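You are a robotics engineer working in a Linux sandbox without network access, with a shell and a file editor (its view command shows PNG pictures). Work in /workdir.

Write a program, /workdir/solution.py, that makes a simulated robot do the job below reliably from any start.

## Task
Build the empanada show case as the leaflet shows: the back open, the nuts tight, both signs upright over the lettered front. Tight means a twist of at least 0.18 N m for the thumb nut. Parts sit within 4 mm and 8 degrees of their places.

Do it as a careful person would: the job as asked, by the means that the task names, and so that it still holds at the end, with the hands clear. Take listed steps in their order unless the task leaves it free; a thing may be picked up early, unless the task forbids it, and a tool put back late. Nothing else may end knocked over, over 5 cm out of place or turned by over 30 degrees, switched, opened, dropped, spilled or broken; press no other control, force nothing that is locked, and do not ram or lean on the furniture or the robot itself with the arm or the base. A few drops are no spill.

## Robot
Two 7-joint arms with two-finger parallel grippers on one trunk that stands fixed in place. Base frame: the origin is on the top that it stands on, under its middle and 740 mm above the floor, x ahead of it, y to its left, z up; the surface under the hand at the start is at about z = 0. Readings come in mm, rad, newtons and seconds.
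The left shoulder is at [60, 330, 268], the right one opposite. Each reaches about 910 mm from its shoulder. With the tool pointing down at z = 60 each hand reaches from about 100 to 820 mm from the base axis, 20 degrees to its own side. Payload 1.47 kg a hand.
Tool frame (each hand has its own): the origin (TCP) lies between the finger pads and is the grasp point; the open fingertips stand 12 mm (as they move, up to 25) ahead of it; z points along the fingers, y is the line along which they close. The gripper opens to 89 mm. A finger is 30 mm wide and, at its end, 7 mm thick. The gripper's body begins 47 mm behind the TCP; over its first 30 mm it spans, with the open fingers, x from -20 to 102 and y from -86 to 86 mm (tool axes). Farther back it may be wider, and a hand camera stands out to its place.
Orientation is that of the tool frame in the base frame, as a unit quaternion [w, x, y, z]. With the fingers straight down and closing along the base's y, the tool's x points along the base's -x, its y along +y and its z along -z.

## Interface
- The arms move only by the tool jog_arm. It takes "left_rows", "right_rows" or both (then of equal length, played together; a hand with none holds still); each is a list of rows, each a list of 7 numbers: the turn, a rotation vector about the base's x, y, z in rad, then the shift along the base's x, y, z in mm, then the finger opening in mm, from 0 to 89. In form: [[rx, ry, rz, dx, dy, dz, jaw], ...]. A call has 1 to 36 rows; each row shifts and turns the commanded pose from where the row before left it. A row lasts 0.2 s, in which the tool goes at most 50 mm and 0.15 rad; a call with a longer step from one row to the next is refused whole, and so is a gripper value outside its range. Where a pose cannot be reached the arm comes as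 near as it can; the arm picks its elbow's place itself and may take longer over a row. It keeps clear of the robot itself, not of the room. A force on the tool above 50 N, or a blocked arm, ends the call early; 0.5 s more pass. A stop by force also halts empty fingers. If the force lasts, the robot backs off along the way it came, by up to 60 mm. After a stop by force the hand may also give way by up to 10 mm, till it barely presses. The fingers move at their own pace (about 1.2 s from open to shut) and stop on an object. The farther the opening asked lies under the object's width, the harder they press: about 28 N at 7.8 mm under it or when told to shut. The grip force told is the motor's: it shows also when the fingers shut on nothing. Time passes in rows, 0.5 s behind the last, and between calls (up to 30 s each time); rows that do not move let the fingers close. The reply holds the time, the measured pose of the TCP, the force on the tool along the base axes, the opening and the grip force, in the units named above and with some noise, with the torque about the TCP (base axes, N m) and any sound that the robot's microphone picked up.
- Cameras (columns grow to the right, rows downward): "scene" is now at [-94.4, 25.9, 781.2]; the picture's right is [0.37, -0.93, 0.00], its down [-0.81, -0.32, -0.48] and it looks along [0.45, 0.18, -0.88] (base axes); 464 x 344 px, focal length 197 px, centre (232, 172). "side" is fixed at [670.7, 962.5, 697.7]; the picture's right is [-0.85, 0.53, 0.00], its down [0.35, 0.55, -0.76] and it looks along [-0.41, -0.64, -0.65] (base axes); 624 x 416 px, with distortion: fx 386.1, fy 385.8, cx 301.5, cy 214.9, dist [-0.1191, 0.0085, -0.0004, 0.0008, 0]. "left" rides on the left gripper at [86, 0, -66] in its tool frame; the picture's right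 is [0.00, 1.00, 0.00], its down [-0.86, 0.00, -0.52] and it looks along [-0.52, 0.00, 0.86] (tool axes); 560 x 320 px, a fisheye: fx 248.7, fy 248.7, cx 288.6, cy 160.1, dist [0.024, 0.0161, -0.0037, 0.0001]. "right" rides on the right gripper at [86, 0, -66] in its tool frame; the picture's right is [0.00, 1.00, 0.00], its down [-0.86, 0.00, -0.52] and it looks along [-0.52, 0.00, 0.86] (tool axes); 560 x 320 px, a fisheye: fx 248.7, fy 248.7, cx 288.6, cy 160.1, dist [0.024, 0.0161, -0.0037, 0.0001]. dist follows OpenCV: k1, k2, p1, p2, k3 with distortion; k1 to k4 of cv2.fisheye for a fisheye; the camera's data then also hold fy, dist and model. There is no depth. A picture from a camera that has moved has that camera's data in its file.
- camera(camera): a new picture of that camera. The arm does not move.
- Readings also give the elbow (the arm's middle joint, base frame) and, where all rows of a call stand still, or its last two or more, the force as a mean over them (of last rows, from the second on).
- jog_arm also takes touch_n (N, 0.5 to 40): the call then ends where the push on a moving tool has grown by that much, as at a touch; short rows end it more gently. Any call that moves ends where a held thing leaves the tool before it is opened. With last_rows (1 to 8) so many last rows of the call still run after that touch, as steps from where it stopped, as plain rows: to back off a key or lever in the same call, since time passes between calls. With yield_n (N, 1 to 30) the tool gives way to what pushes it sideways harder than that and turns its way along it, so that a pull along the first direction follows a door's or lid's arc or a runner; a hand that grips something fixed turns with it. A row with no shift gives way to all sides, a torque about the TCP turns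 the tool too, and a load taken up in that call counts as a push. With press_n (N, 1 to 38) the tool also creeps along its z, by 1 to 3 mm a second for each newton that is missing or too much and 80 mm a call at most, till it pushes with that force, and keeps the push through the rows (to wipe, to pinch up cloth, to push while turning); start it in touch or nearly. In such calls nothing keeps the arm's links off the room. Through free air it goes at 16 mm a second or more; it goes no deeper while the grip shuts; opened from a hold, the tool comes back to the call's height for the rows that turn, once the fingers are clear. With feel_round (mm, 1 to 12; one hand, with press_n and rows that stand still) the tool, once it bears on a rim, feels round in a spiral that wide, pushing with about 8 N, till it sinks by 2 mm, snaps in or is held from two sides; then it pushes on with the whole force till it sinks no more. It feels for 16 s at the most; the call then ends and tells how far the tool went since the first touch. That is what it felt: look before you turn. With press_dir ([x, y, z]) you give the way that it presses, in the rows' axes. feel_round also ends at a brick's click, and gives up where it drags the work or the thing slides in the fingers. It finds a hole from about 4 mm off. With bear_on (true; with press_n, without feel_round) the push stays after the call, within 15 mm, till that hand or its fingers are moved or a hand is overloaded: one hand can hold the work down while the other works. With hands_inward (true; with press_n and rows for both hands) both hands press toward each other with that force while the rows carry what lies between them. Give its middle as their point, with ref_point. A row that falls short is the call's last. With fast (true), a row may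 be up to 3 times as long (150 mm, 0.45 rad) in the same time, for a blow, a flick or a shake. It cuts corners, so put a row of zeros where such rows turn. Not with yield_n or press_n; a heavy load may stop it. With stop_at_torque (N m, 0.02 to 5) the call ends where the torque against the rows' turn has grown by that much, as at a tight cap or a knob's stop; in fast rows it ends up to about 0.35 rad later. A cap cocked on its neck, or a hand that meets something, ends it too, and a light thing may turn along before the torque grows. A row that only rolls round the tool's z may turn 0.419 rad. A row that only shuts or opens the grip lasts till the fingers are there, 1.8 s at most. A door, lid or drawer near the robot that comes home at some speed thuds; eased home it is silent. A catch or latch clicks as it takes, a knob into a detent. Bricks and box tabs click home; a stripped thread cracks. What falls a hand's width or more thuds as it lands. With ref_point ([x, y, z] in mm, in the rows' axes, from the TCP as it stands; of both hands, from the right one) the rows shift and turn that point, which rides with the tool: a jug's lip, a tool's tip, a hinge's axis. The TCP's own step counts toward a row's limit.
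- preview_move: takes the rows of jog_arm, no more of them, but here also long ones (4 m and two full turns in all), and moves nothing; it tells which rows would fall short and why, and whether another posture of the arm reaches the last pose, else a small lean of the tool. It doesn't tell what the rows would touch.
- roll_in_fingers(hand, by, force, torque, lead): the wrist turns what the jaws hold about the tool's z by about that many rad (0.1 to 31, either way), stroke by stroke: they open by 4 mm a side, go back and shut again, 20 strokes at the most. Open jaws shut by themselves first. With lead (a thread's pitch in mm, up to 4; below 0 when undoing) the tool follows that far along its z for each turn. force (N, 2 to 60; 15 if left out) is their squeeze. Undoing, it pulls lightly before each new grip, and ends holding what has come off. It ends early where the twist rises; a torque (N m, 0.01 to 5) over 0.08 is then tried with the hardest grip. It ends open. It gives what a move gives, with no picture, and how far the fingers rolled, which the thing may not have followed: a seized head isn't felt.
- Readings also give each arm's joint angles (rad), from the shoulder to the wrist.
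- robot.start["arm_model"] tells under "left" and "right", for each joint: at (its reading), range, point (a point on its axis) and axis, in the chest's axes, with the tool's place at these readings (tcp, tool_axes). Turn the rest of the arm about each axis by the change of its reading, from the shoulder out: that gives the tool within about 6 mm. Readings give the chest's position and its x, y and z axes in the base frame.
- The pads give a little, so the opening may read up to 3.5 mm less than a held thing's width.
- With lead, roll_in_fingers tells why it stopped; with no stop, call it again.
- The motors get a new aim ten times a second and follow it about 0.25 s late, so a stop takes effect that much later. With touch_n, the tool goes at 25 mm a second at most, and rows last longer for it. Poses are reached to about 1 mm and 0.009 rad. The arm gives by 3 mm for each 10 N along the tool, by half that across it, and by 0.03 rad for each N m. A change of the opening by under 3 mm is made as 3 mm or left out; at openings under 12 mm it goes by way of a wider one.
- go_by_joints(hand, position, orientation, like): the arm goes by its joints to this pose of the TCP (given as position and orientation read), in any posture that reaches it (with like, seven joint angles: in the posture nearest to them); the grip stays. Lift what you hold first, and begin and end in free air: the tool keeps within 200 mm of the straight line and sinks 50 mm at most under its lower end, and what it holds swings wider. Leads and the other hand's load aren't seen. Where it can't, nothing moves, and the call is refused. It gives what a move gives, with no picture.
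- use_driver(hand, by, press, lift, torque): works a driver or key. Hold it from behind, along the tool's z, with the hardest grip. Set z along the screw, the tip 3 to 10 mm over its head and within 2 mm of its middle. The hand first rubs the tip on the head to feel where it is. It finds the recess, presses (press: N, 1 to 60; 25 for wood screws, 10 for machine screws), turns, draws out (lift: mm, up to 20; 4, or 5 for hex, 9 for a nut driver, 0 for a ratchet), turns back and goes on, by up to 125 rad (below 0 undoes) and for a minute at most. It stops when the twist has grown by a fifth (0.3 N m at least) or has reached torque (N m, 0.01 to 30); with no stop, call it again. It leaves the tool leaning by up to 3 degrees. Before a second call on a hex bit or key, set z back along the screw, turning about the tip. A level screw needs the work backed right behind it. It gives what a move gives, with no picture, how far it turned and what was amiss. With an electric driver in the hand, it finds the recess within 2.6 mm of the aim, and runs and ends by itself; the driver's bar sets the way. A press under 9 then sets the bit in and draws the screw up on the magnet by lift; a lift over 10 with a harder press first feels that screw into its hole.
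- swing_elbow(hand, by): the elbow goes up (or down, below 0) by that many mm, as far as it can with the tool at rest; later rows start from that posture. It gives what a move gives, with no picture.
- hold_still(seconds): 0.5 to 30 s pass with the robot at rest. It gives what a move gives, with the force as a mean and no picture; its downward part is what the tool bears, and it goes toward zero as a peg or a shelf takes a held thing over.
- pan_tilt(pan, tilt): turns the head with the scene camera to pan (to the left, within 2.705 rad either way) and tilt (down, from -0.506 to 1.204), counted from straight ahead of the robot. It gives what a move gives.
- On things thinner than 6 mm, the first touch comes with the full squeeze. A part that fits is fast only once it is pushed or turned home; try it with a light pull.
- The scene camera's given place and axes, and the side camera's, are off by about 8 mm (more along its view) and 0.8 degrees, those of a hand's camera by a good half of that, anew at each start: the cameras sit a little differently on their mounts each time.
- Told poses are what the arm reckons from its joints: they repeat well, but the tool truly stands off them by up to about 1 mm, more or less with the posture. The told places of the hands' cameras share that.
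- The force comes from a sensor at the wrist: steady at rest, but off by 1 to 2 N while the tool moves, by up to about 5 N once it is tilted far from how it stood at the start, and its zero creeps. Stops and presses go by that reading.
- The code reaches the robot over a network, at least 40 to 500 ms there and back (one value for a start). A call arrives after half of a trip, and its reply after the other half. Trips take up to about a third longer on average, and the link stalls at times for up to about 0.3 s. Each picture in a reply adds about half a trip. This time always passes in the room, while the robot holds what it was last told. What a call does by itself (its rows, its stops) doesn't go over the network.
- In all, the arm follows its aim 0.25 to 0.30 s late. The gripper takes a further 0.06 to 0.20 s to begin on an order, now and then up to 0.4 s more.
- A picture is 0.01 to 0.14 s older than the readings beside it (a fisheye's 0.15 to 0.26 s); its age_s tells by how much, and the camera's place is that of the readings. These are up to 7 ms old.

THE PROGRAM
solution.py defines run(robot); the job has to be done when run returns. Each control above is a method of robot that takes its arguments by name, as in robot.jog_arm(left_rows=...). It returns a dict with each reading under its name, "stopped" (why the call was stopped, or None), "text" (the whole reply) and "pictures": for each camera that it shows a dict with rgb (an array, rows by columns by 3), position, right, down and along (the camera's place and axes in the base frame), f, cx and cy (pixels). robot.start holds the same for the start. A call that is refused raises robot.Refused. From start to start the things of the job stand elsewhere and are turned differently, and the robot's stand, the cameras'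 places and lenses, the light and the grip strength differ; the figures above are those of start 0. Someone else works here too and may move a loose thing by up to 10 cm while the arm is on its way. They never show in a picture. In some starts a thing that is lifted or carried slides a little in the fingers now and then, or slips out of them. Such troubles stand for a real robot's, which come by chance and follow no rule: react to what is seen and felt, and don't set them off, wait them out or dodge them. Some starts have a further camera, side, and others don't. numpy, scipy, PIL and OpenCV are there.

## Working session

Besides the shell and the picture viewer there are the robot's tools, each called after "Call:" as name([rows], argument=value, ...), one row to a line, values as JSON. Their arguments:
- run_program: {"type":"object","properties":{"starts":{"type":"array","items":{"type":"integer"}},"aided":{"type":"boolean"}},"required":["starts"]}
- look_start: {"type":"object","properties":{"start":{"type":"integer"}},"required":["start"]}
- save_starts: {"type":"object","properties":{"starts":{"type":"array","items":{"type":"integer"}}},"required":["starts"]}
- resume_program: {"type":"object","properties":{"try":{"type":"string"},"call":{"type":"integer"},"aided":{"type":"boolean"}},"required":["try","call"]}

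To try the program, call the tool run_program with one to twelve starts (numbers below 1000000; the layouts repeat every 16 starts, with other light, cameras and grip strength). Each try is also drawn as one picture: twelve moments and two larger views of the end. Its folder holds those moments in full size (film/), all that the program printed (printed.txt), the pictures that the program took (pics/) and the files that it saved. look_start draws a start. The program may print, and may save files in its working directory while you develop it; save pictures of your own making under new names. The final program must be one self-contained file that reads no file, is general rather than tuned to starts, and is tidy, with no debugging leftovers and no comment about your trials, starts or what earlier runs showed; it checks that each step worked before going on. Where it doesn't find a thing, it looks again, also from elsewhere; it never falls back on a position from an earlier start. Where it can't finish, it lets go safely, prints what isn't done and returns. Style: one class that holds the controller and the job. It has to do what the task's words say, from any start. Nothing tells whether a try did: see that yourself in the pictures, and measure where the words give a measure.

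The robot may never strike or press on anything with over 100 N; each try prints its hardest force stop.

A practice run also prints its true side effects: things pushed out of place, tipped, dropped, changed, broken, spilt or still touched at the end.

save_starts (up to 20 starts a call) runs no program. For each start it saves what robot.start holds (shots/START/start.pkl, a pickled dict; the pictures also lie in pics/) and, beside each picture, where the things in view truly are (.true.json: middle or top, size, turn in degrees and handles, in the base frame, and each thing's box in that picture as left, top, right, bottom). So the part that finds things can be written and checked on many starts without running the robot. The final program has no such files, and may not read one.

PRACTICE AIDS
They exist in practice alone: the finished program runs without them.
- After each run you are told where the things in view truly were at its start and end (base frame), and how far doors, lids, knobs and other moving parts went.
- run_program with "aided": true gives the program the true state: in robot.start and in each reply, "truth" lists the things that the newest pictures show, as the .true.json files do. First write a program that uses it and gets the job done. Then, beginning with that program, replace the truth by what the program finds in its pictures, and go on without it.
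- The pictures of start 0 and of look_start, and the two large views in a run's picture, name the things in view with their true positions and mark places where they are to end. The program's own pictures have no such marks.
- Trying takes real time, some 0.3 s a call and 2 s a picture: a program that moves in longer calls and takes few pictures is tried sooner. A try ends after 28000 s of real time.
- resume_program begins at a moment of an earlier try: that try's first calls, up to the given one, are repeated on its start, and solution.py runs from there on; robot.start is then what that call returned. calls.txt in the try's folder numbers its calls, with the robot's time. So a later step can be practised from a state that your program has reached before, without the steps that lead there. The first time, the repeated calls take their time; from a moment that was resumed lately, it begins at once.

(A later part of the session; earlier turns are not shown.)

Call:
run_program(starts=[3,55,48,50,36,38,56,58,21,25,63,29], aided=true)

```text
start 3: the program ran to its end; ended at 275 s after 123 calls; force stops 0; side effects: none; picture: runs/029_start3/film.png
truly, at the start (base frame, mm): show case base middle [374.0, 225.0, 84.0], turned -81.0 degrees; tea light middle [297.0, 13.0, 8.0], turned -105.0 degrees; tea light middle [426.0, 59.0, 8.0], turned -94.0 degrees; warming tray middle [394.0, -77.0, 10.0], turned -86.0 degrees; slotted post middle [217.0, -14.0, 68.0], turned -88.0 degrees; slotted post middle [219.0, -74.0, 68.0], turned -88.0 degrees; slotted post middle [220.0, -134.0, 68.0], turned -88.0 degrees; slotted post middle [222.0, -194.0, 68.0], turned -88.0 degrees; long pane middle [221.0, 528.0, 67.0], turned -99.0 degrees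; short pane middle [169.0, 490.0, 67.0], turned -99.0 degrees; short pane middle [139.0, 586.0, 67.0], turned -99.0 degrees; show case roof middle [425.0, 509.0, 17.0], turned -105.0 degrees; black flavour sign middle [130.0, 95.0, 30.0], turned -67.0 degrees; yellow flavour sign middle [174.0, 114.0, 30.0], turned -67.0 degrees; thumb nut middle [135.0, 270.0, 7.0], turned -103.0 degrees; thumb nut middle [157.0, 322.0, 7.0], turned -100.0 degrees
truly, at the end (base frame, mm): show case base middle [374.0, 225.0, 84.0], turned -81.0 degrees; tea light middle [297.0, 13.0, 8.0], turned -105.0 degrees; tea light middle [426.0, 59.0, 8.0], turned -94.0 degrees; warming tray middle [394.0, -77.0, 10.0], turned -86.0 degrees; slotted post middle [217.0, -14.0, 68.0], turned -88.0 degrees; slotted post middle [219.0, -74.0, 68.0], turned -88.0 degrees; slotted post middle [220.0, -134.0, 68.0], turned -88.0 degrees; slotted post middle [222.0, -194.0, 68.0], turned -88.0 degrees; long pane middle [221.0, 528.0, 67.0], turned -99.0 degrees; short pane middle [169.0, 490.0, 67.0], turned -99.0 degrees; short pane middle [139.0, 586.0, 67.0], turned -99.0 degrees; show case roof middle [425.0, 509.0, 17.0], turned -105.0 degrees; black flavour sign middle [130.0, 95.0, 30.0], turned -67.0 degrees; yellow flavour sign middle [174.0, 114.0, 30.0], turned -67.0 degrees; thumb nut middle [330.0, -180.0, 7.0], turned 33.0 degrees; thumb nut middle [301.0, 560.0, 7.0], turned -100.0 degrees
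nuts [(array([300. , -61.6]), 5), (array([240. , 145.6]), 10), (array([300., 560.]), 4), (array([ 330., -180.]), 17)]
built 0
end 274.9 []

start 55: the program ran to its end; ended at 315 s after 166 calls; force stops 0; side effects: none; picture: runs/029_start55/film.png
truly, at the start (base frame, mm): show case base middle [392.0, 220.0, 84.0], turned -80.0 degrees; tea light middle [326.0, -6.0, 8.0], turned -98.0 degrees; tea light middle [420.0, 23.0, 8.0], turned -78.0 degrees; warming tray middle [425.0, -137.0, 10.0], turned -80.0 degrees; slotted post middle [128.0, -20.0, 68.0], turned -93.0 degrees; slotted post middle [125.0, -80.0, 68.0], turned -93.0 degrees; slotted post middle [121.0, -140.0, 68.0], turned -93.0 degrees; slotted post middle [118.0, -200.0, 68.0], turned -93.0 degrees; long pane middle [217.0, 520.0, 67.0], turned -81.0 degrees; short pane middle [179.0, 468.0, 67.0], turned -81.0 degrees; short pane middle [120.0, 550.0, 67.0], turned -81.0 degrees; show case roof middle [471.0, 535.0, 17.0], turned -73.0 degrees; black flavour sign middle [196.0, 71.0, 30.0], turned -87.0 degrees; yellow flavour sign middle [244.0, 74.0, 30.0], turned -87.0 degrees; thumb nut middle [175.0, 358.0, 7.0], turned -86.0 degrees; thumb nut middle [313.0, 387.0, 7.0], turned -122.0 degrees
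truly, at the end (base frame, mm): show case base middle [392.0, 220.0, 84.0], turned -80.0 degrees; tea light middle [326.0, -6.0, 8.0], turned -98.0 degrees; tea light middle [420.0, 23.0, 8.0], turned -78.0 degrees; warming tray middle [425.0, -137.0, 10.0], turned -80.0 degrees; slotted post middle [348.0, 109.0, 87.0], turned -170.0 degrees; slotted post middle [470.0, 131.0, 87.0], turned 100.0 degrees; slotted post middle [436.0, 331.0, 87.0], turned 9.0 degrees; slotted post middle [314.0, 310.0, 87.0], turned -80.0 degrees; long pane middle [217.0, 520.0, 67.0], turned -81.0 degrees; short pane middle [179.0, 468.0, 67.0], turned -81.0 degrees; short pane middle [120.0, 550.0, 67.0], turned -81.0 degrees; show case roof middle [471.0, 535.0, 17.0], turned -73.0 degrees; black flavour sign middle [196.0, 71.0, 30.0], turned -87.0 degrees; yellow flavour sign middle [244.0, 74.0, 30.0], turned -87.0 degrees; thumb nut middle [175.0, 358.0, 7.0], turned -86.0 degrees; thumb nut middle [313.0, 387.0, 7.0], turned -122.0 degrees
built 4
end 314.3 ['post']

start 48: the program ran to its end; ended at 344 s after 233 calls; force stops 0; side effects: none; picture: runs/029_start48/film.png
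truly, at the start (base frame, mm): show case base middle [400.0, 195.0, 84.0], turned -93.0 degrees; tea light middle [331.0, 29.0, 8.0], turned -100.0 degrees; tea light middle [449.0, 29.0, 8.0], turned -87.0 degrees; warming tray middle [391.0, -110.0, 10.0], turned -112.0 degrees; slotted post middle [130.0, -38.0, 68.0], turned -79.0 degrees; slotted post middle [141.0, -97.0, 68.0], turned -79.0 degrees; slotted post middle [153.0, -156.0, 68.0], turned -79.0 degrees; slotted post middle [164.0, -214.0, 68.0], turned -79.0 degrees; long pane middle [208.0, 504.0, 67.0], turned -121.0 degrees; short pane middle [146.0, 488.0, 67.0], turned -121.0 degrees; short pane middle [154.0, 589.0, 67.0], turned -121.0 degrees; show case roof middle [455.0, 511.0, 17.0], turned -103.0 degrees; black flavour sign middle [189.0, 78.0, 30.0], turned -63.0 degrees; yellow flavour sign middle [232.0, 100.0, 30.0], turned -63.0 degrees; thumb nut middle [102.0, 246.0, 7.0], turned -112.0 degrees; thumb nut middle [252.0, 222.0, 7.0], turned -89.0 degrees
truly, at the end (base frame, mm): show case base middle [400.0, 195.0, 84.0], turned -93.0 degrees; tea light middle [401.0, 223.0, 35.0], turned -110.0 degrees; tea light middle [398.0, 167.0, 35.0], turned -87.0 degrees; warming tray middle [391.0, -110.0, 10.0], turned -112.0 degrees; slotted post middle [130.0, -34.0, 69.0], turned -80.0 degrees; slotted post middle [139.0, -75.0, 73.0], turned -84.0 degrees; slotted post middle [153.0, -155.0, 68.0], turned -79.0 degrees; slotted post middle [164.0, -214.0, 68.0], turned -79.0 degrees; long pane middle [208.0, 504.0, 67.0], turned -121.0 degrees; short pane middle [146.0, 488.0, 67.0], turned -121.0 degrees; short pane middle [154.0, 589.0, 67.0], turned -121.0 degrees; show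 case roof middle [455.0, 511.0, 17.0], turned -103.0 degrees; black flavour sign middle [280.0, 141.0, 3.0], turned -16.0 degrees; yellow flavour sign middle [325.0, 30.0, 3.0], turned -12.0 degrees; thumb nut middle [102.0, 246.0, 7.0], turned -112.0 degrees; thumb nut middle [329.0, 188.0, 34.0], turned -69.0 degrees
built 0
end 344.1 []

start 50: the program ran to its end; ended at 63 s after 38 calls; force stops 0; side effects: none; picture: runs/029_start50/film.png
truly, at the start (base frame, mm): show case base middle [391.0, 235.0, 84.0], turned -84.0 degrees; tea light middle [250.0, 163.0, 8.0], turned -72.0 degrees; tea light middle [263.0, 29.0, 8.0], turned -104.0 degrees; warming tray middle [375.0, -147.0, 10.0], turned -57.0 degrees; slotted post middle [189.0, -9.0, 68.0], turned -93.0 degrees; slotted post middle [187.0, -69.0, 68.0], turned -93.0 degrees; slotted post middle [184.0, -129.0, 68.0], turned -93.0 degrees; slotted post middle [181.0, -189.0, 68.0], turned -93.0 degrees; long pane middle [241.0, 539.0, 67.0], turned -108.0 degrees; short pane middle [184.0, 509.0, 67.0], turned -108.0 degrees; short pane middle [169.0, 609.0, 67.0], turned -108.0 degrees; show case roof middle [444.0, 520.0, 17.0], turned -97.0 degrees; black flavour sign middle [133.0, 99.0, 30.0], turned -78.0 degrees; yellow flavour sign middle [179.0, 109.0, 30.0], turned -78.0 degrees; thumb nut middle [94.0, 250.0, 7.0], turned -89.0 degrees; thumb nut middle [257.0, 362.0, 7.0], turned -75.0 degrees
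truly, at the end (base frame, mm): show case base middle [391.0, 235.0, 84.0], turned -84.0 degrees; tea light middle [250.0, 163.0, 8.0], turned -72.0 degrees; tea light middle [263.0, 29.0, 8.0], turned -104.0 degrees; warming tray middle [375.0, -147.0, 10.0], turned -57.0 degrees; slotted post middle [189.0, -9.0, 68.0], turned -93.0 degrees; slotted post middle [187.0, -69.0, 68.0], turned -93.0 degrees; slotted post middle [184.0, -129.0, 68.0], turned -93.0 degrees; slotted post middle [181.0, -189.0, 68.0], turned -93.0 degrees; long pane middle [241.0, 539.0, 67.0], turned -108.0 degrees; short pane middle [184.0, 509.0, 67.0], turned -108.0 degrees; short pane middle [169.0, 609.0, 67.0], turned -108.0 degrees; show case roof middle [444.0, 520.0, 17.0], turned -97.0 degrees; black flavour sign middle [133.0, 99.0, 30.0], turned -78.0 degrees; yellow flavour sign middle [179.0, 109.0, 30.0], turned -78.0 degrees; thumb nut middle [94.0, 250.0, 7.0], turned -89.0 degrees; thumb nut middle [257.0, 362.0, 7.0], turned -75.0 degrees
Traceback (most recent call last):
  File "solution.py", line 1287, in run
    try: d.run()
         ~~~~~^^
  File "solution.py", line 1316, in job
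    elif n % 2 == 0:
         ~~^~~
TypeError: unsupported operand type(s) for %: 'NoneType' and 'int'

built 0
end 62.5 []

start 36: the program ran to its end; ended at 368 s after 240 calls; force stops 0; side effects: sc post1 was dropped, not set down; sc post3 was dropped, not set down; sc post0 was dropped, not set down; sc post2 was dropped, not set down; picture: runs/029_start36/film.png
truly, at the start (base frame, mm): show case base middle [388.0, 212.0, 84.0], turned -80.0 degrees; tea light middle [274.0, 28.0, 8.0], turned -95.0 degrees; tea light middle [468.0, 32.0, 8.0], turned -98.0 degrees; warming tray middle [364.0, -116.0, 10.0], turned -96.0 degrees; slotted post middle [195.0, -62.0, 68.0], turned -75.0 degrees; slotted post middle [210.0, -120.0, 68.0], turned -75.0 degrees; slotted post middle [225.0, -178.0, 68.0], turned -75.0 degrees; slotted post middle [240.0, -236.0, 68.0], turned -75.0 degrees; long pane middle [195.0, 554.0, 67.0], turned -64.0 degrees; short pane middle [174.0, 494.0, 67.0], turned -64.0 degrees; short pane middle [94.0, 554.0, 67.0], turned -64.0 degrees; show case roof middle [501.0, 510.0, 17.0], turned -119.0 degrees; black flavour sign middle [134.0, 104.0, 30.0], turned -79.0 degrees; yellow flavour sign middle [181.0, 113.0, 30.0], turned -79.0 degrees; thumb nut middle [237.0, 314.0, 7.0], turned -78.0 degrees; thumb nut middle [181.0, 366.0, 7.0], turned -85.0 degrees
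truly, at the end (base frame, mm): show case base middle [388.0, 212.0, 84.0], turned -80.0 degrees; tea light middle [274.0, 28.0, 8.0], turned -95.0 degrees; tea light middle [433.0, 21.0, 8.0], turned -110.0 degrees; warming tray middle [364.0, -123.0, 10.0], turned -96.0 degrees; slotted post middle [309.0, 301.0, 87.0], turned 14.0 degrees; slotted post middle [415.0, -15.0, 20.0], turned -122.0 degrees; slotted post middle [346.0, 101.0, 87.0], turned -170.0 degrees; slotted post middle [352.0, -216.0, 12.0], turned -94.0 degrees; long pane middle [195.0, 554.0, 67.0], turned -64.0 degrees; short pane middle [174.0, 494.0, 67.0], turned -64.0 degrees; short pane middle [94.0, 554.0, 67.0], turned -64.0 degrees; show case roof middle [501.0, 510.0, 17.0], turned -119.0 degrees; black flavour sign middle [264.0, 208.0, 3.0], turned 49.0 degrees; yellow flavour sign middle [236.0, 117.0, 22.0], turned -17.0 degrees; thumb nut middle [467.0, 123.0, 167.0], turned -52.0 degrees; thumb nut middle [181.0, 366.0, 7.0], turned -85.0 degrees
built 0
end 367.6 []

start 38: the program ran to its end; ended at 439 s after 242 calls; force stops 0; side effects: sc post1 was dropped, not set down; sc post2 was dropped, not set down; sc post0 was dropped, not set down; sc post3 was dropped, not set down; picture: runs/029_start38/film.png
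truly, at the start (base frame, mm): show case base middle [376.0, 225.0, 84.0], turned -81.0 degrees; tea light middle [317.0, 41.0, 8.0], turned -80.0 degrees; tea light middle [443.0, 30.0, 8.0], turned -82.0 degrees; warming tray middle [291.0, -137.0, 10.0], turned -97.0 degrees; slotted post middle [119.0, 18.0, 68.0], turned -93.0 degrees; slotted post middle [116.0, -41.0, 68.0], turned -93.0 degrees; slotted post middle [113.0, -101.0, 68.0], turned -93.0 degrees; slotted post middle [109.0, -161.0, 68.0], turned -93.0 degrees; long pane middle [254.0, 547.0, 67.0], turned -79.0 degrees; short pane middle [218.0, 495.0, 67.0], turned -79.0 degrees; short pane middle [157.0, 575.0, 67.0], turned -79.0 degrees; show case roof middle [423.0, 542.0, 17.0], turned -70.0 degrees; black flavour sign middle [182.0, 61.0, 30.0], turned -84.0 degrees; yellow flavour sign middle [229.0, 66.0, 30.0], turned -84.0 degrees; thumb nut middle [170.0, 375.0, 7.0], turned -75.0 degrees; thumb nut middle [221.0, 300.0, 7.0], turned -99.0 degrees
truly, at the end (base frame, mm): show case base middle [376.0, 225.0, 84.0], turned -81.0 degrees; tea light middle [425.0, 254.0, 35.0], turned 9.0 degrees; tea light middle [553.0, 257.0, 8.0], turned -100.0 degrees; warming tray middle [291.0, -137.0, 10.0], turned -97.0 degrees; slotted post middle [299.0, 316.0, 94.0], turned -20.0 degrees; slotted post middle [326.0, 76.0, 60.0], turned -3.0 degrees; slotted post middle [385.0, -22.0, 12.0], turned 44.0 degrees; slotted post middle [384.0, 72.0, 29.0], turned 35.0 degrees; long pane middle [254.0, 547.0, 67.0], turned -79.0 degrees; short pane middle [218.0, 495.0, 67.0], turned -79.0 degrees; short pane middle [157.0, 575.0, 67.0], turned -79.0 degrees; show case roof middle [423.0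, 542.0, 17.0], turned -70.0 degrees; black flavour sign middle [326.0, 182.0, 49.0], turned 104.0 degrees; yellow flavour sign middle [294.0, -25.0, 3.0], turned 62.0 degrees; thumb nut middle [170.0, 375.0, 7.0], turned -75.0 degrees; thumb nut middle [433.0, 137.0, 34.0], turned -49.0 degrees
built 0
end 438.2 []

start 56: the program ran to its end; ended at 334 s after 223 calls; force stops 0; side effects: sc post3 was dropped, not set down; sc post1 was dropped, not set down; sc post0 was dropped, not set down; sc post2 was dropped, not set down; picture: runs/029_start56/film.png
truly, at the start (base frame, mm): show case base middle [414.0, 203.0, 84.0], turned -92.0 degrees; tea light middle [299.0, 2.0, 8.0], turned -80.0 degrees; tea light middle [398.0, 35.0, 8.0], turned -62.0 degrees; warming tray middle [385.0, -123.0, 10.0], turned -109.0 degrees; slotted post middle [123.0, -12.0, 68.0], turned -58.0 degrees; slotted post middle [154.0, -63.0, 68.0], turned -58.0 degrees; slotted post middle [186.0, -114.0, 68.0], turned -58.0 degrees; slotted post middle [218.0, -165.0, 68.0], turned -58.0 degrees; long pane middle [254.0, 542.0, 67.0], turned -97.0 degrees; short pane middle [204.0, 502.0, 67.0], turned -97.0 degrees; short pane middle [170.0, 597.0, 67.0], turned -97.0 degrees; show case roof middle [455.0, 498.0, 17.0], turned -91.0 degrees; black flavour sign middle [180.0, 91.0, 30.0], turned -83.0 degrees; yellow flavour sign middle [228.0, 97.0, 30.0], turned -83.0 degrees; thumb nut middle [267.0, 228.0, 7.0], turned -79.0 degrees; thumb nut middle [229.0, 304.0, 7.0], turned -60.0 degrees
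truly, at the end (base frame, mm): show case base middle [414.0, 203.0, 84.0], turned -92.0 degrees; tea light middle [200.0, 9.0, 8.0], turned -85.0 degrees; tea light middle [398.0, 35.0, 8.0], turned -62.0 degrees; warming tray middle [385.0, -123.0, 10.0], turned -109.0 degrees; slotted post middle [357.0, 308.0, 94.0], turned 11.0 degrees; slotted post middle [413.0, 179.0, 56.0], turned 93.0 degrees; slotted post middle [470.0, 99.0, 94.0], turned -79.0 degrees; slotted post middle [347.0, 104.0, 94.0], turned -148.0 degrees; long pane middle [254.0, 542.0, 67.0], turned -97.0 degrees; short pane middle [204.0, 502.0, 67.0], turned -97.0 degrees; short pane middle [170.0, 597.0, 67.0], turned -97.0 degrees; show case roof middle [455.0, 498.0, 17.0], turned -91.0 degrees; black flavour sign middle [271.0, 108.0, 3.0], turned -83.0 degrees; yellow flavour sign middle [227.0, 97.0, 30.0], turned -83.0 degrees; thumb nut middle [270.0, 225.0, 7.0], turned -52.0 degrees; thumb nut middle [229.0, 304.0, 7.0], turned -60.0 degrees
built 0
end 334.2 []

start 58: the program ran to its end; ended at 413 s after 255 calls; force stops 0; side effects: none; picture: runs/029_start58/film.png
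truly, at the start (base frame, mm): show case base middle [390.0, 171.0, 84.0], turned -101.0 degrees; tea light middle [270.0, -39.0, 8.0], turned -85.0 degrees; tea light middle [339.0, -7.0, 8.0], turned -66.0 degrees; warming tray middle [421.0, -172.0, 10.0], turned -63.0 degrees; slotted post middle [166.0, -83.0, 68.0], turned -123.0 degrees; slotted post middle [133.0, -133.0, 68.0], turned -123.0 degrees; slotted post middle [100.0, -183.0, 68.0], turned -123.0 degrees; slotted post middle [68.0, -233.0, 68.0], turned -123.0 degrees; long pane middle [250.0, 479.0, 67.0], turned -88.0 degrees; short pane middle [207.0, 432.0, 67.0], turned -88.0 degrees; short pane middle [159.0, 521.0, 67.0], turned -88.0 degrees; show case roof middle [439.0, 464.0, 17.0], turned -61.0 degrees; black flavour sign middle [168.0, 60.0, 30.0], turned -109.0 degrees; yellow flavour sign middle [214.0, 45.0, 30.0], turned -109.0 degrees; thumb nut middle [251.0, 265.0, 7.0], turned -94.0 degrees; thumb nut middle [178.0, 289.0, 7.0], turned -111.0 degrees
truly, at the end (base frame, mm): show case base middle [390.0, 171.0, 84.0], turned -101.0 degrees; tea light middle [371.0, 215.0, 39.0], turned -68.0 degrees; tea light middle [385.0, 143.0, 35.0], turned -38.0 degrees; warming tray middle [421.0, -172.0, 10.0], turned -63.0 degrees; slotted post middle [177.0, -57.0, 68.0], turned -144.0 degrees; slotted post middle [146.0, -109.0, 68.0], turned -125.0 degrees; slotted post middle [279.0, -85.0, 12.0], turned -67.0 degrees; slotted post middle [82.0, -210.0, 68.0], turned -122.0 degrees; long pane middle [250.0, 479.0, 67.0], turned -88.0 degrees; short pane middle [207.0, 432.0, 67.0], turned -88.0 degrees; short pane middle [159.0, 521.0, 67.0], turned -88.0 degrees; show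 case roof middle [439.0, 464.0, 17.0], turned -61.0 degrees; black flavour sign middle [357.0, 434.0, 10.0], turned 118.0 degrees; yellow flavour sign middle [260.0, 51.0, 3.0], turned -106.0 degrees; thumb nut middle [432.0, 59.0, 167.0], turned -132.0 degrees; thumb nut middle [178.0, 289.0, 7.0], turned -111.0 degrees
built 0
end 412.2 []

start 21: the program ran to its end; ended at 426 s after 277 calls; force stops 0; side effects: none; picture: runs/029_start21/film.png
truly, at the start (base frame, mm): show case base middle [413.0, 204.0, 84.0], turned -93.0 degrees; tea light middle [310.0, -16.0, 8.0], turned -100.0 degrees; tea light middle [425.0, 9.0, 8.0], turned -87.0 degrees; warming tray middle [421.0, -125.0, 10.0], turned -89.0 degrees; slotted post middle [221.0, -33.0, 68.0], turned -106.0 degrees; slotted post middle [204.0, -90.0, 68.0], turned -106.0 degrees; slotted post middle [188.0, -148.0, 68.0], turned -106.0 degrees; slotted post middle [171.0, -206.0, 68.0], turned -106.0 degrees; long pane middle [251.0, 569.0, 67.0], turned -70.0 degrees; short pane middle [224.0, 512.0, 67.0], turned -70.0 degrees; short pane middle [151.0, 581.0, 67.0], turned -70.0 degrees; show case roof middle [449.0, 522.0, 17.0], turned -70.0 degrees; black flavour sign middle [165.0, 70.0, 30.0], turned -105.0 degrees; yellow flavour sign middle [212.0, 57.0, 30.0], turned -105.0 degrees; thumb nut middle [194.0, 358.0, 7.0], turned -111.0 degrees; thumb nut middle [279.0, 335.0, 7.0], turned -103.0 degrees
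truly, at the end (base frame, mm): show case base middle [413.0, 204.0, 84.0], turned -93.0 degrees; tea light middle [310.0, -16.0, 8.0], turned -100.0 degrees; tea light middle [425.0, 9.0, 8.0], turned -87.0 degrees; warming tray middle [412.0, 202.0, 63.0], turned -93.0 degrees; slotted post middle [345.0, 105.0, 87.0], turned -92.0 degrees; slotted post middle [469.0, 98.0, 87.0], turned -92.0 degrees; slotted post middle [480.0, 301.0, 87.0], turned -93.0 degrees; slotted post middle [357.0, 308.0, 87.0], turned -91.0 degrees; long pane middle [206.0, 542.0, 28.0], turned -70.0 degrees; short pane middle [414.0, 120.0, 86.0], turned -177.0 degrees; short pane middle [253.0, 347.0, 15.0], turned -48.0 degrees; show case roof middle [449.0, 522.0, 17.0], turned -70.0 degrees; black flavour sign middle [165.0, 70.0, 30.0], turned -105.0 degrees; yellow flavour sign middle [212.0, 57.0, 30.0], turned -105.0 degrees; thumb nut middle [194.0, 357.0, 7.0], turned -111.0 degrees; thumb nut middle [279.0, 335.0, 7.0], turned -103.0 degrees
built 5
end 425.9 ['post']

start 25: the program ran to its end; ended at 515 s after 324 calls; force stops 0; side effects: none; picture: runs/029_start25/film.png
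truly, at the start (base frame, mm): show case base middle [399.0, 227.0, 84.0], turned -100.0 degrees; tea light middle [288.0, 12.0, 8.0], turned -91.0 degrees; tea light middle [471.0, 15.0, 8.0], turned -75.0 degrees; warming tray middle [416.0, -127.0, 10.0], turned -59.0 degrees; slotted post middle [176.0, -55.0, 68.0], turned -78.0 degrees; slotted post middle [188.0, -114.0, 68.0], turned -78.0 degrees; slotted post middle [200.0, -173.0, 68.0], turned -78.0 degrees; slotted post middle [212.0, -231.0, 68.0], turned -78.0 degrees; long pane middle [234.0, 547.0, 67.0], turned -65.0 degrees; short pane middle [211.0, 487.0, 67.0], turned -65.0 degrees; short pane middle [133.0, 551.0, 67.0], turned -65.0 degrees; show case roof middle [443.0, 542.0, 17.0], turned -96.0 degrees; black flavour sign middle [184.0, 102.0, 30.0], turned -85.0 degrees; yellow flavour sign middle [232.0, 107.0, 30.0], turned -85.0 degrees; thumb nut middle [258.0, 308.0, 7.0], turned -60.0 degrees; thumb nut middle [127.0, 250.0, 7.0], turned -74.0 degrees
truly, at the end (base frame, mm): show case base middle [399.0, 226.0, 84.0], turned -100.0 degrees; tea light middle [288.0, 12.0, 8.0], turned -91.0 degrees; tea light middle [470.0, 14.0, 8.0], turned -72.0 degrees; warming tray middle [399.0, 226.0, 63.0], turned -100.0 degrees; slotted post middle [320.0, 136.0, 87.0], turned -98.0 degrees; slotted post middle [443.0, 116.0, 87.0], turned -103.0 degrees; slotted post middle [477.0, 316.0, 87.0], turned -100.0 degrees; slotted post middle [356.0, 338.0, 87.0], turned -100.0 degrees; long pane middle [340.0, 244.0, 188.0], turned -100.0 degrees; short pane middle [457.0, -33.0, 13.0], turned -5.0 degrees; short pane middle [524.0, 557.0, 21.0], turned -132.0 degrees; show case roof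 middle [443.0, 542.0, 17.0], turned -96.0 degrees; black flavour sign middle [184.0, 102.0, 30.0], turned -85.0 degrees; yellow flavour sign middle [232.0, 107.0, 30.0], turned -85.0 degrees; thumb nut middle [258.0, 308.0, 7.0], turned -60.0 degrees; thumb nut middle [127.0, 250.0, 7.0], turned -74.0 degrees
built 5
end 515.0 ['post']

start 63: the program ran to its end; ended at 448 s after 282 calls; force stops 0; side effects: none; picture: runs/029_start63/film.png
truly, at the start (base frame, mm): show case base middle [399.0, 220.0, 84.0], turned -96.0 degrees; tea light middle [446.0, 40.0, 8.0], turned -88.0 degrees; tea light middle [357.0, 32.0, 8.0], turned -100.0 degrees; warming tray middle [414.0, -92.0, 10.0], turned -95.0 degrees; slotted post middle [207.0, -43.0, 68.0], turned -115.0 degrees; slotted post middle [182.0, -97.0, 68.0], turned -115.0 degrees; slotted post middle [156.0, -152.0, 68.0], turned -115.0 degrees; slotted post middle [131.0, -206.0, 68.0], turned -115.0 degrees; long pane middle [237.0, 524.0, 67.0], turned -108.0 degrees; short pane middle [180.0, 496.0, 67.0], turned -108.0 degrees; short pane middle [165.0, 595.0, 67.0], turned -108.0 degrees; show case roof middle [470.0, 523.0, 17.0], turned -92.0 degrees; black flavour sign middle [196.0, 102.0, 30.0], turned -122.0 degrees; yellow flavour sign middle [237.0, 77.0, 30.0], turned -122.0 degrees; thumb nut middle [218.0, 366.0, 7.0], turned -122.0 degrees; thumb nut middle [252.0, 247.0, 7.0], turned -115.0 degrees
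truly, at the end (base frame, mm): show case base middle [399.0, 220.0, 84.0], turned -96.0 degrees; tea light middle [446.0, 40.0, 8.0], turned -88.0 degrees; tea light middle [357.0, 32.0, 8.0], turned -100.0 degrees; warming tray middle [400.0, 218.0, 63.0], turned -96.0 degrees; slotted post middle [326.0, 124.0, 87.0], turned -96.0 degrees; slotted post middle [451.0, 112.0, 87.0], turned -96.0 degrees; slotted post middle [472.0, 314.0, 87.0], turned -96.0 degrees; slotted post middle [348.0, 327.0, 87.0], turned -98.0 degrees; long pane middle [328.0, 367.0, 56.0], turned 169.0 degrees; short pane middle [351.0, 106.0, 82.0], turned 93.0 degrees; short pane middle [410.0, 320.0, 86.0], turned 174.0 degrees; show case roof middle [470.0, 523.0, 17.0], turned -92.0 degrees; black flavour sign middle [196.0, 102.0, 30.0], turned -122.0 degrees; yellow flavour sign middle [237.0, 77.0, 30.0], turned -122.0 degrees; thumb nut middle [218.0, 366.0, 7.0], turned -122.0 degrees; thumb nut middle [252.0, 247.0, 7.0], turned -115.0 degrees
built 5
end 447.8 ['post']

start 29: the program ran to its end; ended at 518 s after 353 calls; force stops 0; side effects: none; picture: runs/029_start29/film.png
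truly, at the start (base frame, mm): show case base middle [369.0, 212.0, 84.0], turned -98.0 degrees; tea light middle [266.0, 29.0, 8.0], turned -97.0 degrees; tea light middle [440.0, 36.0, 8.0], turned -90.0 degrees; warming tray middle [369.0, -135.0, 10.0], turned -97.0 degrees; slotted post middle [221.0, -75.0, 68.0], turned -85.0 degrees; slotted post middle [226.0, -135.0, 68.0], turned -85.0 degrees; slotted post middle [231.0, -195.0, 68.0], turned -85.0 degrees; slotted post middle [237.0, -255.0, 68.0], turned -85.0 degrees; long pane middle [285.0, 581.0, 67.0], turned -88.0 degrees; short pane middle [242.0, 535.0, 67.0], turned -88.0 degrees; short pane middle [194.0, 624.0, 67.0], turned -88.0 degrees; show case roof middle [444.0, 514.0, 17.0], turned -75.0 degrees; black flavour sign middle [140.0, 100.0, 30.0], turned -79.0 degrees; yellow flavour sign middle [187.0, 110.0, 30.0], turned -79.0 degrees; thumb nut middle [147.0, 373.0, 7.0], turned -71.0 degrees; thumb nut middle [205.0, 336.0, 7.0], turned -68.0 degrees
truly, at the end (base frame, mm): show case base middle [369.0, 212.0, 84.0], turned -98.0 degrees; tea light middle [266.0, 29.0, 8.0], turned -97.0 degrees; tea light middle [440.0, 36.0, 8.0], turned -90.0 degrees; warming tray middle [369.0, 211.0, 63.0], turned -98.0 degrees; slotted post middle [293.0, 120.0, 87.0], turned -98.0 degrees; slotted post middle [417.0, 102.0, 87.0], turned -98.0 degrees; slotted post middle [443.0, 304.0, 87.0], turned -92.0 degrees; slotted post middle [321.0, 320.0, 87.0], turned -102.0 degrees; long pane middle [379.0, 432.0, 43.0], turned -179.0 degrees; short pane middle [355.0, 110.0, 86.0], turned 172.0 degrees; short pane middle [368.0, 355.0, 47.0], turned 147.0 degrees; show case roof middle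 [446.0, 517.0, 17.0], turned -74.0 degrees; black flavour sign middle [140.0, 100.0, 30.0], turned -79.0 degrees; yellow flavour sign middle [187.0, 110.0, 30.0], turned -79.0 degrees; thumb nut middle [147.0, 373.0, 7.0], turned -71.0 degrees; thumb nut middle [205.0, 336.0, 7.0], turned -68.0 degrees
post: the post would not go home
post: the post would not go home
built 5
end 518.1 ['post']
```

```bash
cd /workdir; grep -h END runs/029*/log.txt | cut -c1-220; for n in 48 36 38 56 58; do echo "== $n"; grep -E "DROP|\->" runs/029_start$n/log.txt | awk '{$1=""; printf "%s;", $0}' | cut -c1-900; echo; awk '/PICS posts/{f=1} f' runs/029_start$n/log.txt | grep TRUE | grep -v -E "pane|roof|tray|base" | cut -c13-120; done
```

```text
 425.9 END wall 802 {'jog_arm': 406, 'go_by_joints': 119, 'hold_still': 70, 'camera': 109, 'preview_move': 6}
 515.0 END wall 1027 {'jog_arm': 535, 'go_by_joints': 132, 'hold_still': 112, 'camera': 148, 'preview_move': 7}
 518.1 END wall 1039 {'go_by_joints': 127, 'jog_arm': 528, 'hold_still': 129, 'camera': 146, 'preview_move': 9}
 274.9 END wall 524 {'jog_arm': 233, 'go_by_joints': 80, 'hold_still': 41, 'camera': 74, 'preview_move': 9}
 367.6 END wall 743 {'jog_arm': 285, 'go_by_joints': 140, 'hold_still': 65, 'camera': 127, 'preview_move': 5}
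 438.2 END wall 782 {'jog_arm': 333, 'go_by_joints': 149, 'hold_still': 73, 'camera': 115, 'preview_move': 8}
 344.1 END wall 738 {'jog_arm': 262, 'go_by_joints': 153, 'hold_still': 70, 'camera': 124, 'preview_move': 6}
  62.5 END wall 199 {'jog_arm': 5, 'go_by_joints': 58, 'hold_still': 19, 'camera': 35}
 314.3 END wall 663 {'go_by_joints': 74, 'hold_still': 57, 'camera': 93, 'jog_arm': 339, 'preview_move': 7}
 334.2 END wall 631 {'jog_arm': 242, 'go_by_joints': 129, 'hold_still': 63, 'camera': 107, 'preview_move': 5}
 412.2 END wall 775 {'jog_arm': 294, 'go_by_joints': 148, 'hold_still': 78, 'camera': 129, 'preview_move': 16}
 447.8 END wall 813 {'go_by_joints': 110, 'hold_still': 76, 'camera': 119, 'jog_arm': 420, 'preview_move': 9}
== 48
 DROP tea light [400.8 222.7 214.6]; -> Trouble('the tea light left the fingers'); DROP tea light [397.9 169.8 249.6]; -> Trouble('the tea light left the fingers'); DROP black sign [349.4 239. 315. ]; -> Trouble('the black sign left the fingers'); DROP yellow sign [277.4 115.3 315. ]; -> Trouble('the yellow sign left the fingers'); DROP nut [321.6 197.4 315. ]; -> Trouble('the nut left the fingers'); DROP nut [202.7 142.7 240. ]; -> Trouble('the nut left the fingers'); DROP post [140.7 -96.1 174.2]; -> Trouble('the post left the fingers'); -> Trouble('the fingers met something at the post'); -> Trouble('the fingers met something at the post'); -> Trouble('the fingers met something at the post');

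tea light [401.0, 223.0, 35.0] [-28.7   0.4  35. ] yaw -110.0 tilt 0 [27.0, 43.0]
tea light [398.0, 167.0, 35.0] [27.4  0.3 35. ] yaw -87.0 tilt 0 [27.0, 43.0]
slotted post [130.0, -34.0, 69.0] [ 242.1 -256.8   69. ] yaw -80.0 tilt 4 [8.0, 130.0]
slotted post [139.0, -75.0, 73.0] [ 282.6 -245.7   73. ] yaw -84.0 tilt 22 [13.0, 133.0]
slotted post [153.0, -155.0, 68.0] [ 361.8 -227.5   68. ] yaw -79.0 tilt 0 [8.0, 128.0]
slotted post [164.0, -214.0, 68.0] [ 420.1 -213.4   68. ] yaw -79.0 tilt 0 [8.0, 128.0]
black flavour sign [280.0, 141.0, 3.0] [  59.5 -116.2    3. ] yaw -16.0 tilt 90 [0.0, 6.0]
yellow flavour sign [325.0, 30.0, 3.0] [168.  -65.4   3. ] yaw -12.0 tilt 90 [0.0, 6.0]
thumb nut [102.0, 246.0, 7.0] [ -36.  -299.4    7. ] yaw -112.0 tilt 0 [0.0, 13.0]
thumb nut [329.0, 188.0, 34.0] [ 10.  -69.7  34. ] yaw -69.0 tilt 0 [27.0, 40.0]
== 36
 -> Trouble('the tea light is not where it was'); -> Trouble('the tea light is not where it was'); DROP black sign [277. 174.3 315. ]; -> Trouble('the black sign left the fingers'); DROP yellow sign [234.3 117.5 315. ]; -> Trouble('the yellow sign left the fingers'); DROP nut [345.1 99.1 248.2]; -> Trouble('the nut left the fingers'); DROP nut [466. 128.5 214.5]; -> Trouble('the nut left the fingers'); DROP post [344.8 101.2 288.3]; -> Trouble('the post left the fingers'); DROP post [ 272.2 -212.3 315. ]; -> Trouble('the post left the fingers'); DROP post [400.1 80.6 315. ]; -> Trouble('the post left the fingers'); DROP post [308.3 302. 289.4]; -> Trouble('the post left the fingers');

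tea light [274.0, 28.0, 8.0] [ 161.2 -144.3    8. ] yaw -95.0 tilt 0 [0.0, 16.0]
tea light [433.0, 21.0, 8.0] [196.2  10.9   8. ] yaw -110.0 tilt 0 [0.0, 16.0]
slotted post [309.0, 301.0, 87.0] [-101.3  -61.5   87. ] yaw 14.0 tilt 0 [27.0, 147.0]
slotted post [415.0, -15.0, 20.0] [228.5 -13.2  20. ] yaw -122.0 tilt 98 [0.0, 40.0]
slotted post [346.0, 101.0, 87.0] [102.1 -60.5  87. ] yaw -170.0 tilt 0 [27.0, 147.0]
slotted post [352.0, -216.0, 12.0] [ 415.2 -110.8   12. ] yaw -94.0 tilt 90 [0.0, 24.0]
black flavour sign [264.0, 208.0, 3.0] [ -17.7 -122.3    3. ] yaw 49.0 tilt 90 [0.0, 6.0]
yellow flavour sign [236.0, 117.0, 22.0] [  66.9 -166.    22. ] yaw -17.0 tilt 0 [0.0, 44.0]
thumb nut [467.0, 123.0, 167.0] [101.9  62.5 167. ] yaw -52.0 tilt 0 [161.0, 174.0]
thumb nut [181.0, 366.0, 7.0] [-187.9 -176.     7. ] yaw -85.0 tilt 0 [0.0, 13.0]
== 38
 DROP tea light [405.9 199.9 315. ]; -> Trouble('the tea light left the fingers'); DROP tea light [378.5 177.5 315. ]; -> Trouble('the tea light left the fingers'); DROP black sign [320. 258.8 315. ]; -> Trouble('the black sign left the fingers'); DROP yellow sign [316.6 149.9 315. ]; -> Trouble('the yellow sign left the fingers'); DROP nut [331.7 113.5 247.8]; -> Trouble('the nut left the fingers'); DROP nut [386.6 127.6 315. ]; -> Trouble('the nut left the fingers'); DROP post [304.7 59.2 315. ]; -> Trouble('the post left the fingers'); DROP post [309.6 35.3 315. ]; -> Trouble('the post left the fingers'); DROP post [335.4 82.9 315. ]; -> Trouble('the post left the fingers'); DROP post [301.4 316.8 287.6]; -> Trouble('the post left the fingers');

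tea light [425.0, 254.0, 35.0] [-21.2  50.9  35. ] yaw 9.0 tilt 0 [27.0, 43.0]
tea light [553.0, 257.0, 8.0] [ -5.1 177.9   8. ] yaw -100.0 tilt 0 [0.0, 16.0]
slotted post [299.0, 316.0, 94.0] [-101.4  -64.5   94. ] yaw -20.0 tilt 1 [34.0, 154.0]
slotted post [326.0, 76.0, 60.0] [140.  -73.6  60. ] yaw -3.0 tilt 0 [0.0, 120.0]
slotted post [385.0, -22.0, 12.0] [245.7 -29.9  12. ] yaw 44.0 tilt 90 [0.0, 24.0]
slotted post [384.0, 72.0, 29.0] [152.6 -16.9  29. ] yaw 35.0 tilt 75 [0.0, 58.0]
black flavour sign [326.0, 182.0, 49.0] [ 35.2 -57.8  49. ] yaw 104.0 tilt 172 [27.0, 71.0]
yellow flavour sign [294.0, -25.0, 3.0] [ 235.  -120.4    3. ] yaw 62.0 tilt 90 [0.0, 6.0]
thumb nut [170.0, 375.0, 7.0] [-179.  -183.2    7. ] yaw -75.0 tilt 0 [0.0, 13.0]
thumb nut [433.0, 137.0, 34.0] [95.6 41.3 34. ] yaw -49.0 tilt 180 [27.0, 40.0]
== 56
 -> Trouble('the tea light is not where it was'); -> Trouble('the tea light is not where it was'); DROP black sign [240.8 116.2 315. ]; -> Trouble('the black sign left the fingers'); -> Trouble('the fingers met something at the yellow sign'); DROP nut [269.5 224.5 315. ]; -> Trouble('the nut left the fingers'); DROP nut [374.9 217.3 315. ]; -> Trouble('the nut left the fingers'); DROP post [346.2 104. 315. ]; -> Trouble('the post left the fingers'); DROP post [470.8 97.7 288.6]; -> Trouble('the post left the fingers'); DROP post [463.3 223.8 315. ]; -> Trouble('the post left the fingers'); DROP post [355.1 307.2 290.6]; -> Trouble('the post left the fingers');

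tea light [200.0, 9.0, 8.0] [ 202. -204.    8.] yaw -85.0 tilt 0 [0.0, 16.0]
tea light [398.0, 35.0, 8.0] [167.5  -7.3   8. ] yaw -62.0 tilt 0 [0.0, 16.0]
slotted post [357.0, 308.0, 94.0] [-103.5  -60.1   94. ] yaw 11.0 tilt 1 [34.0, 154.0]
slotted post [413.0, 179.0, 56.0] [23.   1.4 56. ] yaw 93.0 tilt 76 [27.0, 85.0]
slotted post [470.0, 99.0, 94.0] [100.4  61.8  94. ] yaw -79.0 tilt 0 [34.0, 154.0]
slotted post [347.0, 104.0, 94.0] [100.8 -61.3  94. ] yaw -148.0 tilt 0 [34.0, 154.0]
black flavour sign [271.0, 108.0, 3.0] [ 100.1 -137.4    3. ] yaw -83.0 tilt 90 [0.0, 6.0]
yellow flavour sign [227.0, 97.0, 30.0] [ 113.  -180.9   30. ] yaw -83.0 tilt 0 [8.0, 52.0]
thumb nut [270.0, 225.0, 7.0] [ -16.8 -143.4    7. ] yaw -52.0 tilt 0 [0.0, 13.0]
thumb nut [229.0, 304.0, 7.0] [ -93.9 -187.8    7. ] yaw -60.0 tilt 0 [0.0, 13.0]
== 58
 DROP tea light [393.2 178.1 315. ]; -> Trouble('the tea light left the fingers'); DROP tea light [385.3 142.6 214.3]; -> Trouble('the tea light left the fingers'); DROP black sign [231.3 88.9 315. ]; -> Trouble('the black sign left the fingers'); DROP yellow sign [240.7 57.7 315. ]; -> Trouble('the yellow sign left the fingers'); DROP nut [311.1 84.2 215.1]; -> Trouble('the nut left the fingers'); DROP nut [432.6 60.5 214.5]; -> Trouble('the nut left the fingers'); DROP post [308.4 84. 315. ]; -> Trouble('the post left the fingers'); -> Trouble('the fingers missed the post'); -> Trouble('the fingers met something at the post'); -> Trouble('the fingers met something at the post');

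tea light [371.0, 215.0, 39.0] [-40.6 -27.5  39. ] yaw -68.0 tilt 12 [25.0, 52.0]
tea light [385.0, 143.0, 35.0] [27.4 -0.3 35. ] yaw -38.0 tilt 0 [27.0, 43.0]
slotted post [177.0, -57.0, 68.0] [ 262.9 -167.    68. ] yaw -144.0 tilt 0 [8.0, 128.0]
slotted post [146.0, -109.0, 68.0] [ 319.8 -187.7   68. ] yaw -125.0 tilt 0 [8.0, 128.0]
slotted post [279.0, -85.0, 12.0] [271.3 -61.6  12. ] yaw -67.0 tilt 90 [0.0, 24.0]
slotted post [82.0, -210.0, 68.0] [ 431.  -231.6   68. ] yaw -122.0 tilt 0 [8.0, 128.0]
black flavour sign [357.0, 434.0, 10.0] [-253.1  -82.4   10. ] yaw 118.0 tilt 107 [0.0, 19.0]
yellow flavour sign [260.0, 51.0, 3.0] [ 141.3 -105.8    3. ] yaw -106.0 tilt 90 [0.0, 6.0]
thumb nut [432.0, 59.0, 167.0] [101.1  61.7 167. ] yaw -132.0 tilt 0 [161.0, 174.0]
thumb nut [178.0, 289.0, 7.0] [ -77.1 -231.     7. ] yaw -111.0 tilt 0 [0.0, 13.0]grep: warning: stray \ before -
grep: warning: stray \ before -
grep: warning: stray \ before -
grep: warning: stray \ before -
grep: warning: stray \ before -
```

```bash
cd /workdir && for n in 21 25 63 29; do echo "== $n"; grep -E "DROP|\->" runs/029_start$n/log.txt | awk '{$1=""; printf "%s;", $0}' | cut -c1-900; echo; grep -E "TRUE.*pane|PICS" runs/029_start$n/log.txt | cut -c8-120; done; ./lg runs/029_start29/log.txt | grep -B14 -m2 "would not go home" | cut -c1-170
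```

```text
== 21
 DROP short pane [386.5 413.3 315. ]; -> Trouble('the short pane left the fingers'); DROP short pane [409.8 112.3 315. ]; -> Trouble('the short pane left the fingers'); DROP long pane [255.6 570.5 209.4]; -> Trouble('the long pane left the fingers');

PICS pane 38
TRUE long pane [258.0, 571.0, 67.0] [-358.8 -174.3   67. ] yaw -70.0 tilt 2 [8.0, 126.0]
TRUE short pane [229.0, 513.0, 67.0] [-299.3 -200.1   67. ] yaw -70.0 tilt 0 [8.0, 126.0]
TRUE short pane [253.0, 347.0, 15.0] [-134.8 -167.1   15. ] yaw -48.0 tilt 90 [13.0, 17.0]
PICS panes 49
TRUE long pane [206.0, 542.0, 28.0] [-327.  -224.7   28. ] yaw -70.0 tilt 90 [26.0, 30.0]
TRUE short pane [414.0, 120.0, 86.0] [83.1  6.  86. ] yaw -177.0 tilt 10 [27.0, 144.0]
TRUE short pane [253.0, 347.0, 15.0] [-134.8 -167.1   15. ] yaw -48.0 tilt 90 [13.0, 17.0]
== 25
 DROP short pane [254.5 526.6 315. ]; -> Trouble('the short pane left the fingers'); DROP short pane [379.2 125.4 315. ]; -> Trouble('the short pane left the fingers'); DROP long pane [338. 235.5 289. ]; -> Trouble('the long pane left the fingers');

PICS pane 48
TRUE long pane [230.0, 546.0, 67.0] [-286.6 -219.8   67. ] yaw -65.0 tilt 4 [8.0, 126.0]
TRUE short pane [211.0, 487.0, 67.0] [-225.2 -228.3   67. ] yaw -65.0 tilt 0 [8.0, 126.0]
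TRUE short pane [524.0, 557.0, 21.0] [-348.1   67.9   21. ] yaw -132.0 tilt 101 [0.0, 41.0]
PICS panes 60
TRUE long pane [340.0, 244.0, 188.0] [ -8.6 -61.5 188. ] yaw -100.0 tilt 15 [107.0, 269.0]
TRUE short pane [457.0, -33.0, 13.0] [245.5  99.3  13. ] yaw -5.0 tilt 80 [0.0, 25.0]
TRUE short pane [524.0, 557.0, 21.0] [-347.5   68.8   21. ] yaw -132.0 tilt 101 [0.0, 41.0]
== 63
 DROP short pane [409.3 320.8 289. ]; -> Trouble('the short pane left the fingers'); DROP short pane [397.2 157.9 315. ]; -> Trouble('the short pane left the fingers'); DROP long pane [336.1 381.3 315. ]; -> Trouble('the long pane left the fingers');

PICS pane 39
TRUE long pane [237.0, 524.0, 67.0] [-286.3 -192.9   67. ] yaw -108.0 tilt 0 [8.0, 126.0]
TRUE short pane [180.0, 496.0, 67.0] [-252.5 -246.7   67. ] yaw -108.0 tilt 0 [8.0, 126.0]
TRUE short pane [410.0, 320.0, 86.0] [-101.3    0.2   86. ] yaw 174.0 tilt 0 [27.0, 145.0]
PICS panes 50
TRUE long pane [328.0, 367.0, 56.0] [-139.5  -86.2   56. ] yaw 169.0 tilt 21 [0.0, 111.0]
TRUE short pane [351.0, 106.0, 82.0] [117.7 -36.3  82. ] yaw 93.0 tilt 90 [27.0, 136.0]
TRUE short pane [410.0, 320.0, 86.0] [-101.3    0.2   86. ] yaw 174.0 tilt 0 [27.0, 145.0]
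== 29
 DROP short pane [382.5 340.5 315. ]; -> Trouble('the short pane left the fingers'); DROP short pane [354.8 111.4 289. ]; -> Trouble('the short pane left the fingers'); DROP long pane [355.8 355.4 315. ]; -> Trouble('the long pane left the fingers');

PICS pane 55
TRUE long pane [285.0, 581.0, 67.0] [-354.9 -131.7   67. ] yaw -88.0 tilt 0 [8.0, 126.0]
TRUE short pane [242.0, 535.0, 67.0] [-303.6 -168.3   67. ] yaw -88.0 tilt 0 [8.0, 126.0]
TRUE short pane [360.0, 361.0, 47.0] [-146.7  -28.3   47. ] yaw 135.0 tilt 40 [0.0, 93.0]
PICS panes 67
TRUE long pane [379.0, 432.0, 43.0] [-219.   -19.3   43. ] yaw -179.0 tilt 67 [17.0, 70.0]
TRUE short pane [355.0, 110.0, 86.0] [103.3   0.3  86. ] yaw 172.0 tilt 0 [27.0, 145.0]
TRUE short pane [368.0, 355.0, 47.0] [-141.2  -19.8   47. ] yaw 147.0 tilt 40 [0.0, 93.0]
 206.7 truth in hand [-0.1 -0.2 20.3] tilt 0
 206.7 fit#69 post v27 q0.53 [415.6 102.4] d [5.6] HELD 
 207.7 1 [415.9 101.5 158.6] case[102.5 62.1] tw-63 w 24.0 F [-0.5 -0.5 -1.5] T [0.07,-0.07,0.0]
 209.2 15 t6 [416.2 101.2 156.6] case[102.8 62.5] tw-63 w 24.0 F [-0.5 0. -0.2] T [0.01,-0.03,0.0] stop 4: TOUCH
 210.4 truth in hand [0.3 -0.2 21.9] tilt 0
 210.4 fit#70 post v28 q0.63 [415.5 102.7] d [2.4] HELD 
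 211.5 1 [416.5 100.8 158.5] case[103.1 62.8] tw-65 w 24.0 F [0.7 -0.9 -1.7] T [-0.05,-0.15,0.0]
 212.9 14 t6 [416.5 101.3 156.7] case[102.6 62.7] tw-65 w 24.0 F [0.3 -0.3 0.1] T [0.0,-0.09,-0.01] stop 4: TOUCH
 214.1 truth in hand [-0.1 -0.8 20.2] tilt 0
 214.1 fit#71 post v29 q0.56 [414.7 103.8] d [3.6] HELD 
 215.3 1 [415.3 101.8 157.8] case[102.3 61.5] tw-65 w 24.0 F [0. 0.9 -1.9] T [0.26,-0.01,0.01]
 216.8 14 t6 [415.8 101.5 156.3] case[102.5 62. ] tw-65 w 24.0 F [-0.8 -0.3 -0.1] T [-0.02,-0.05,0.0] stop 5: TOUCH
 218.0 truth in hand [-0.9 -0.8 19.5] tilt 0
 218.0 fit#72 post v30 q0.60 [416.2 100.8] d [10.3] HELD 
 218.0 PRINT post: the post would not go home
--
 242.7 truth in hand [-0.5 -1. 21.8] tilt 1
 242.7 fit#78 post v35 q0.58 [415.5 103.1] d [2.] HELD 
 243.8 1 [416.3 101.7 158.6] case[102.6 62. ] tw-63 w 24.0 F [-0.1 -0.5 -1.5] T [-0.04,-0.07,0.0]
 245.3 14 t6 [416.5 101.7 156.4] case[102.5 62.2] tw-63 w 24.0 F [-0.6 0.1 0. ] T [0.01,-0.02,0.0] stop 5: TOUCH
 246.5 truth in hand [-0.4 -0.1 19.9] tilt 1
 246.5 fit#79 post v36 q0.62 [415.5 103. ] d [4.8] HELD 
 247.5 1 [416.5 101.1 158.2] case[103.1 62.3] tw-65 w 24.0 F [-0.4 -1.6 -1.9] T [-0.19,0.0,0.0]
 248.9 14 t6 [416.7 101. 156.6] case[103.2 62.5] tw-65 w 24.0 F [-1. -0.4 -0.3] T [-0.17,-0.08,0.0] stop 4: TOUCH
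 250.1 truth in hand [0.1 -0.4 20.9] tilt 1
 250.1 fit#80 post v37 q0.56 [415.1 103.9] d [3.1] HELD 
 251.1 1 [415.7 101.9 157.1] case[102.4 61.4] tw-65 w 24.0 F [-1. -1.9 -2.5] T [0.11,0.02,-0.02]
 252.6 13 t6 [416.4 101.9 156.5] case[102.4 62.1] tw-65 w 24.0 F [-0.4 -0.2 -0.4] T [0.04,-0.04,0.0] stop 4: TOUCH
 253.8 truth in hand [-0. -0.2 19.8] tilt 1
 253.8 fit#81 post v38 q0.59 [417.1 101.7] d [5.1] HELD 
 253.8 PRINT post: the post would not go homegrep: warning: stray \ before -
grep: warning: stray \ before -
grep: warning: stray \ before -
grep: warning: stray \ before -
```

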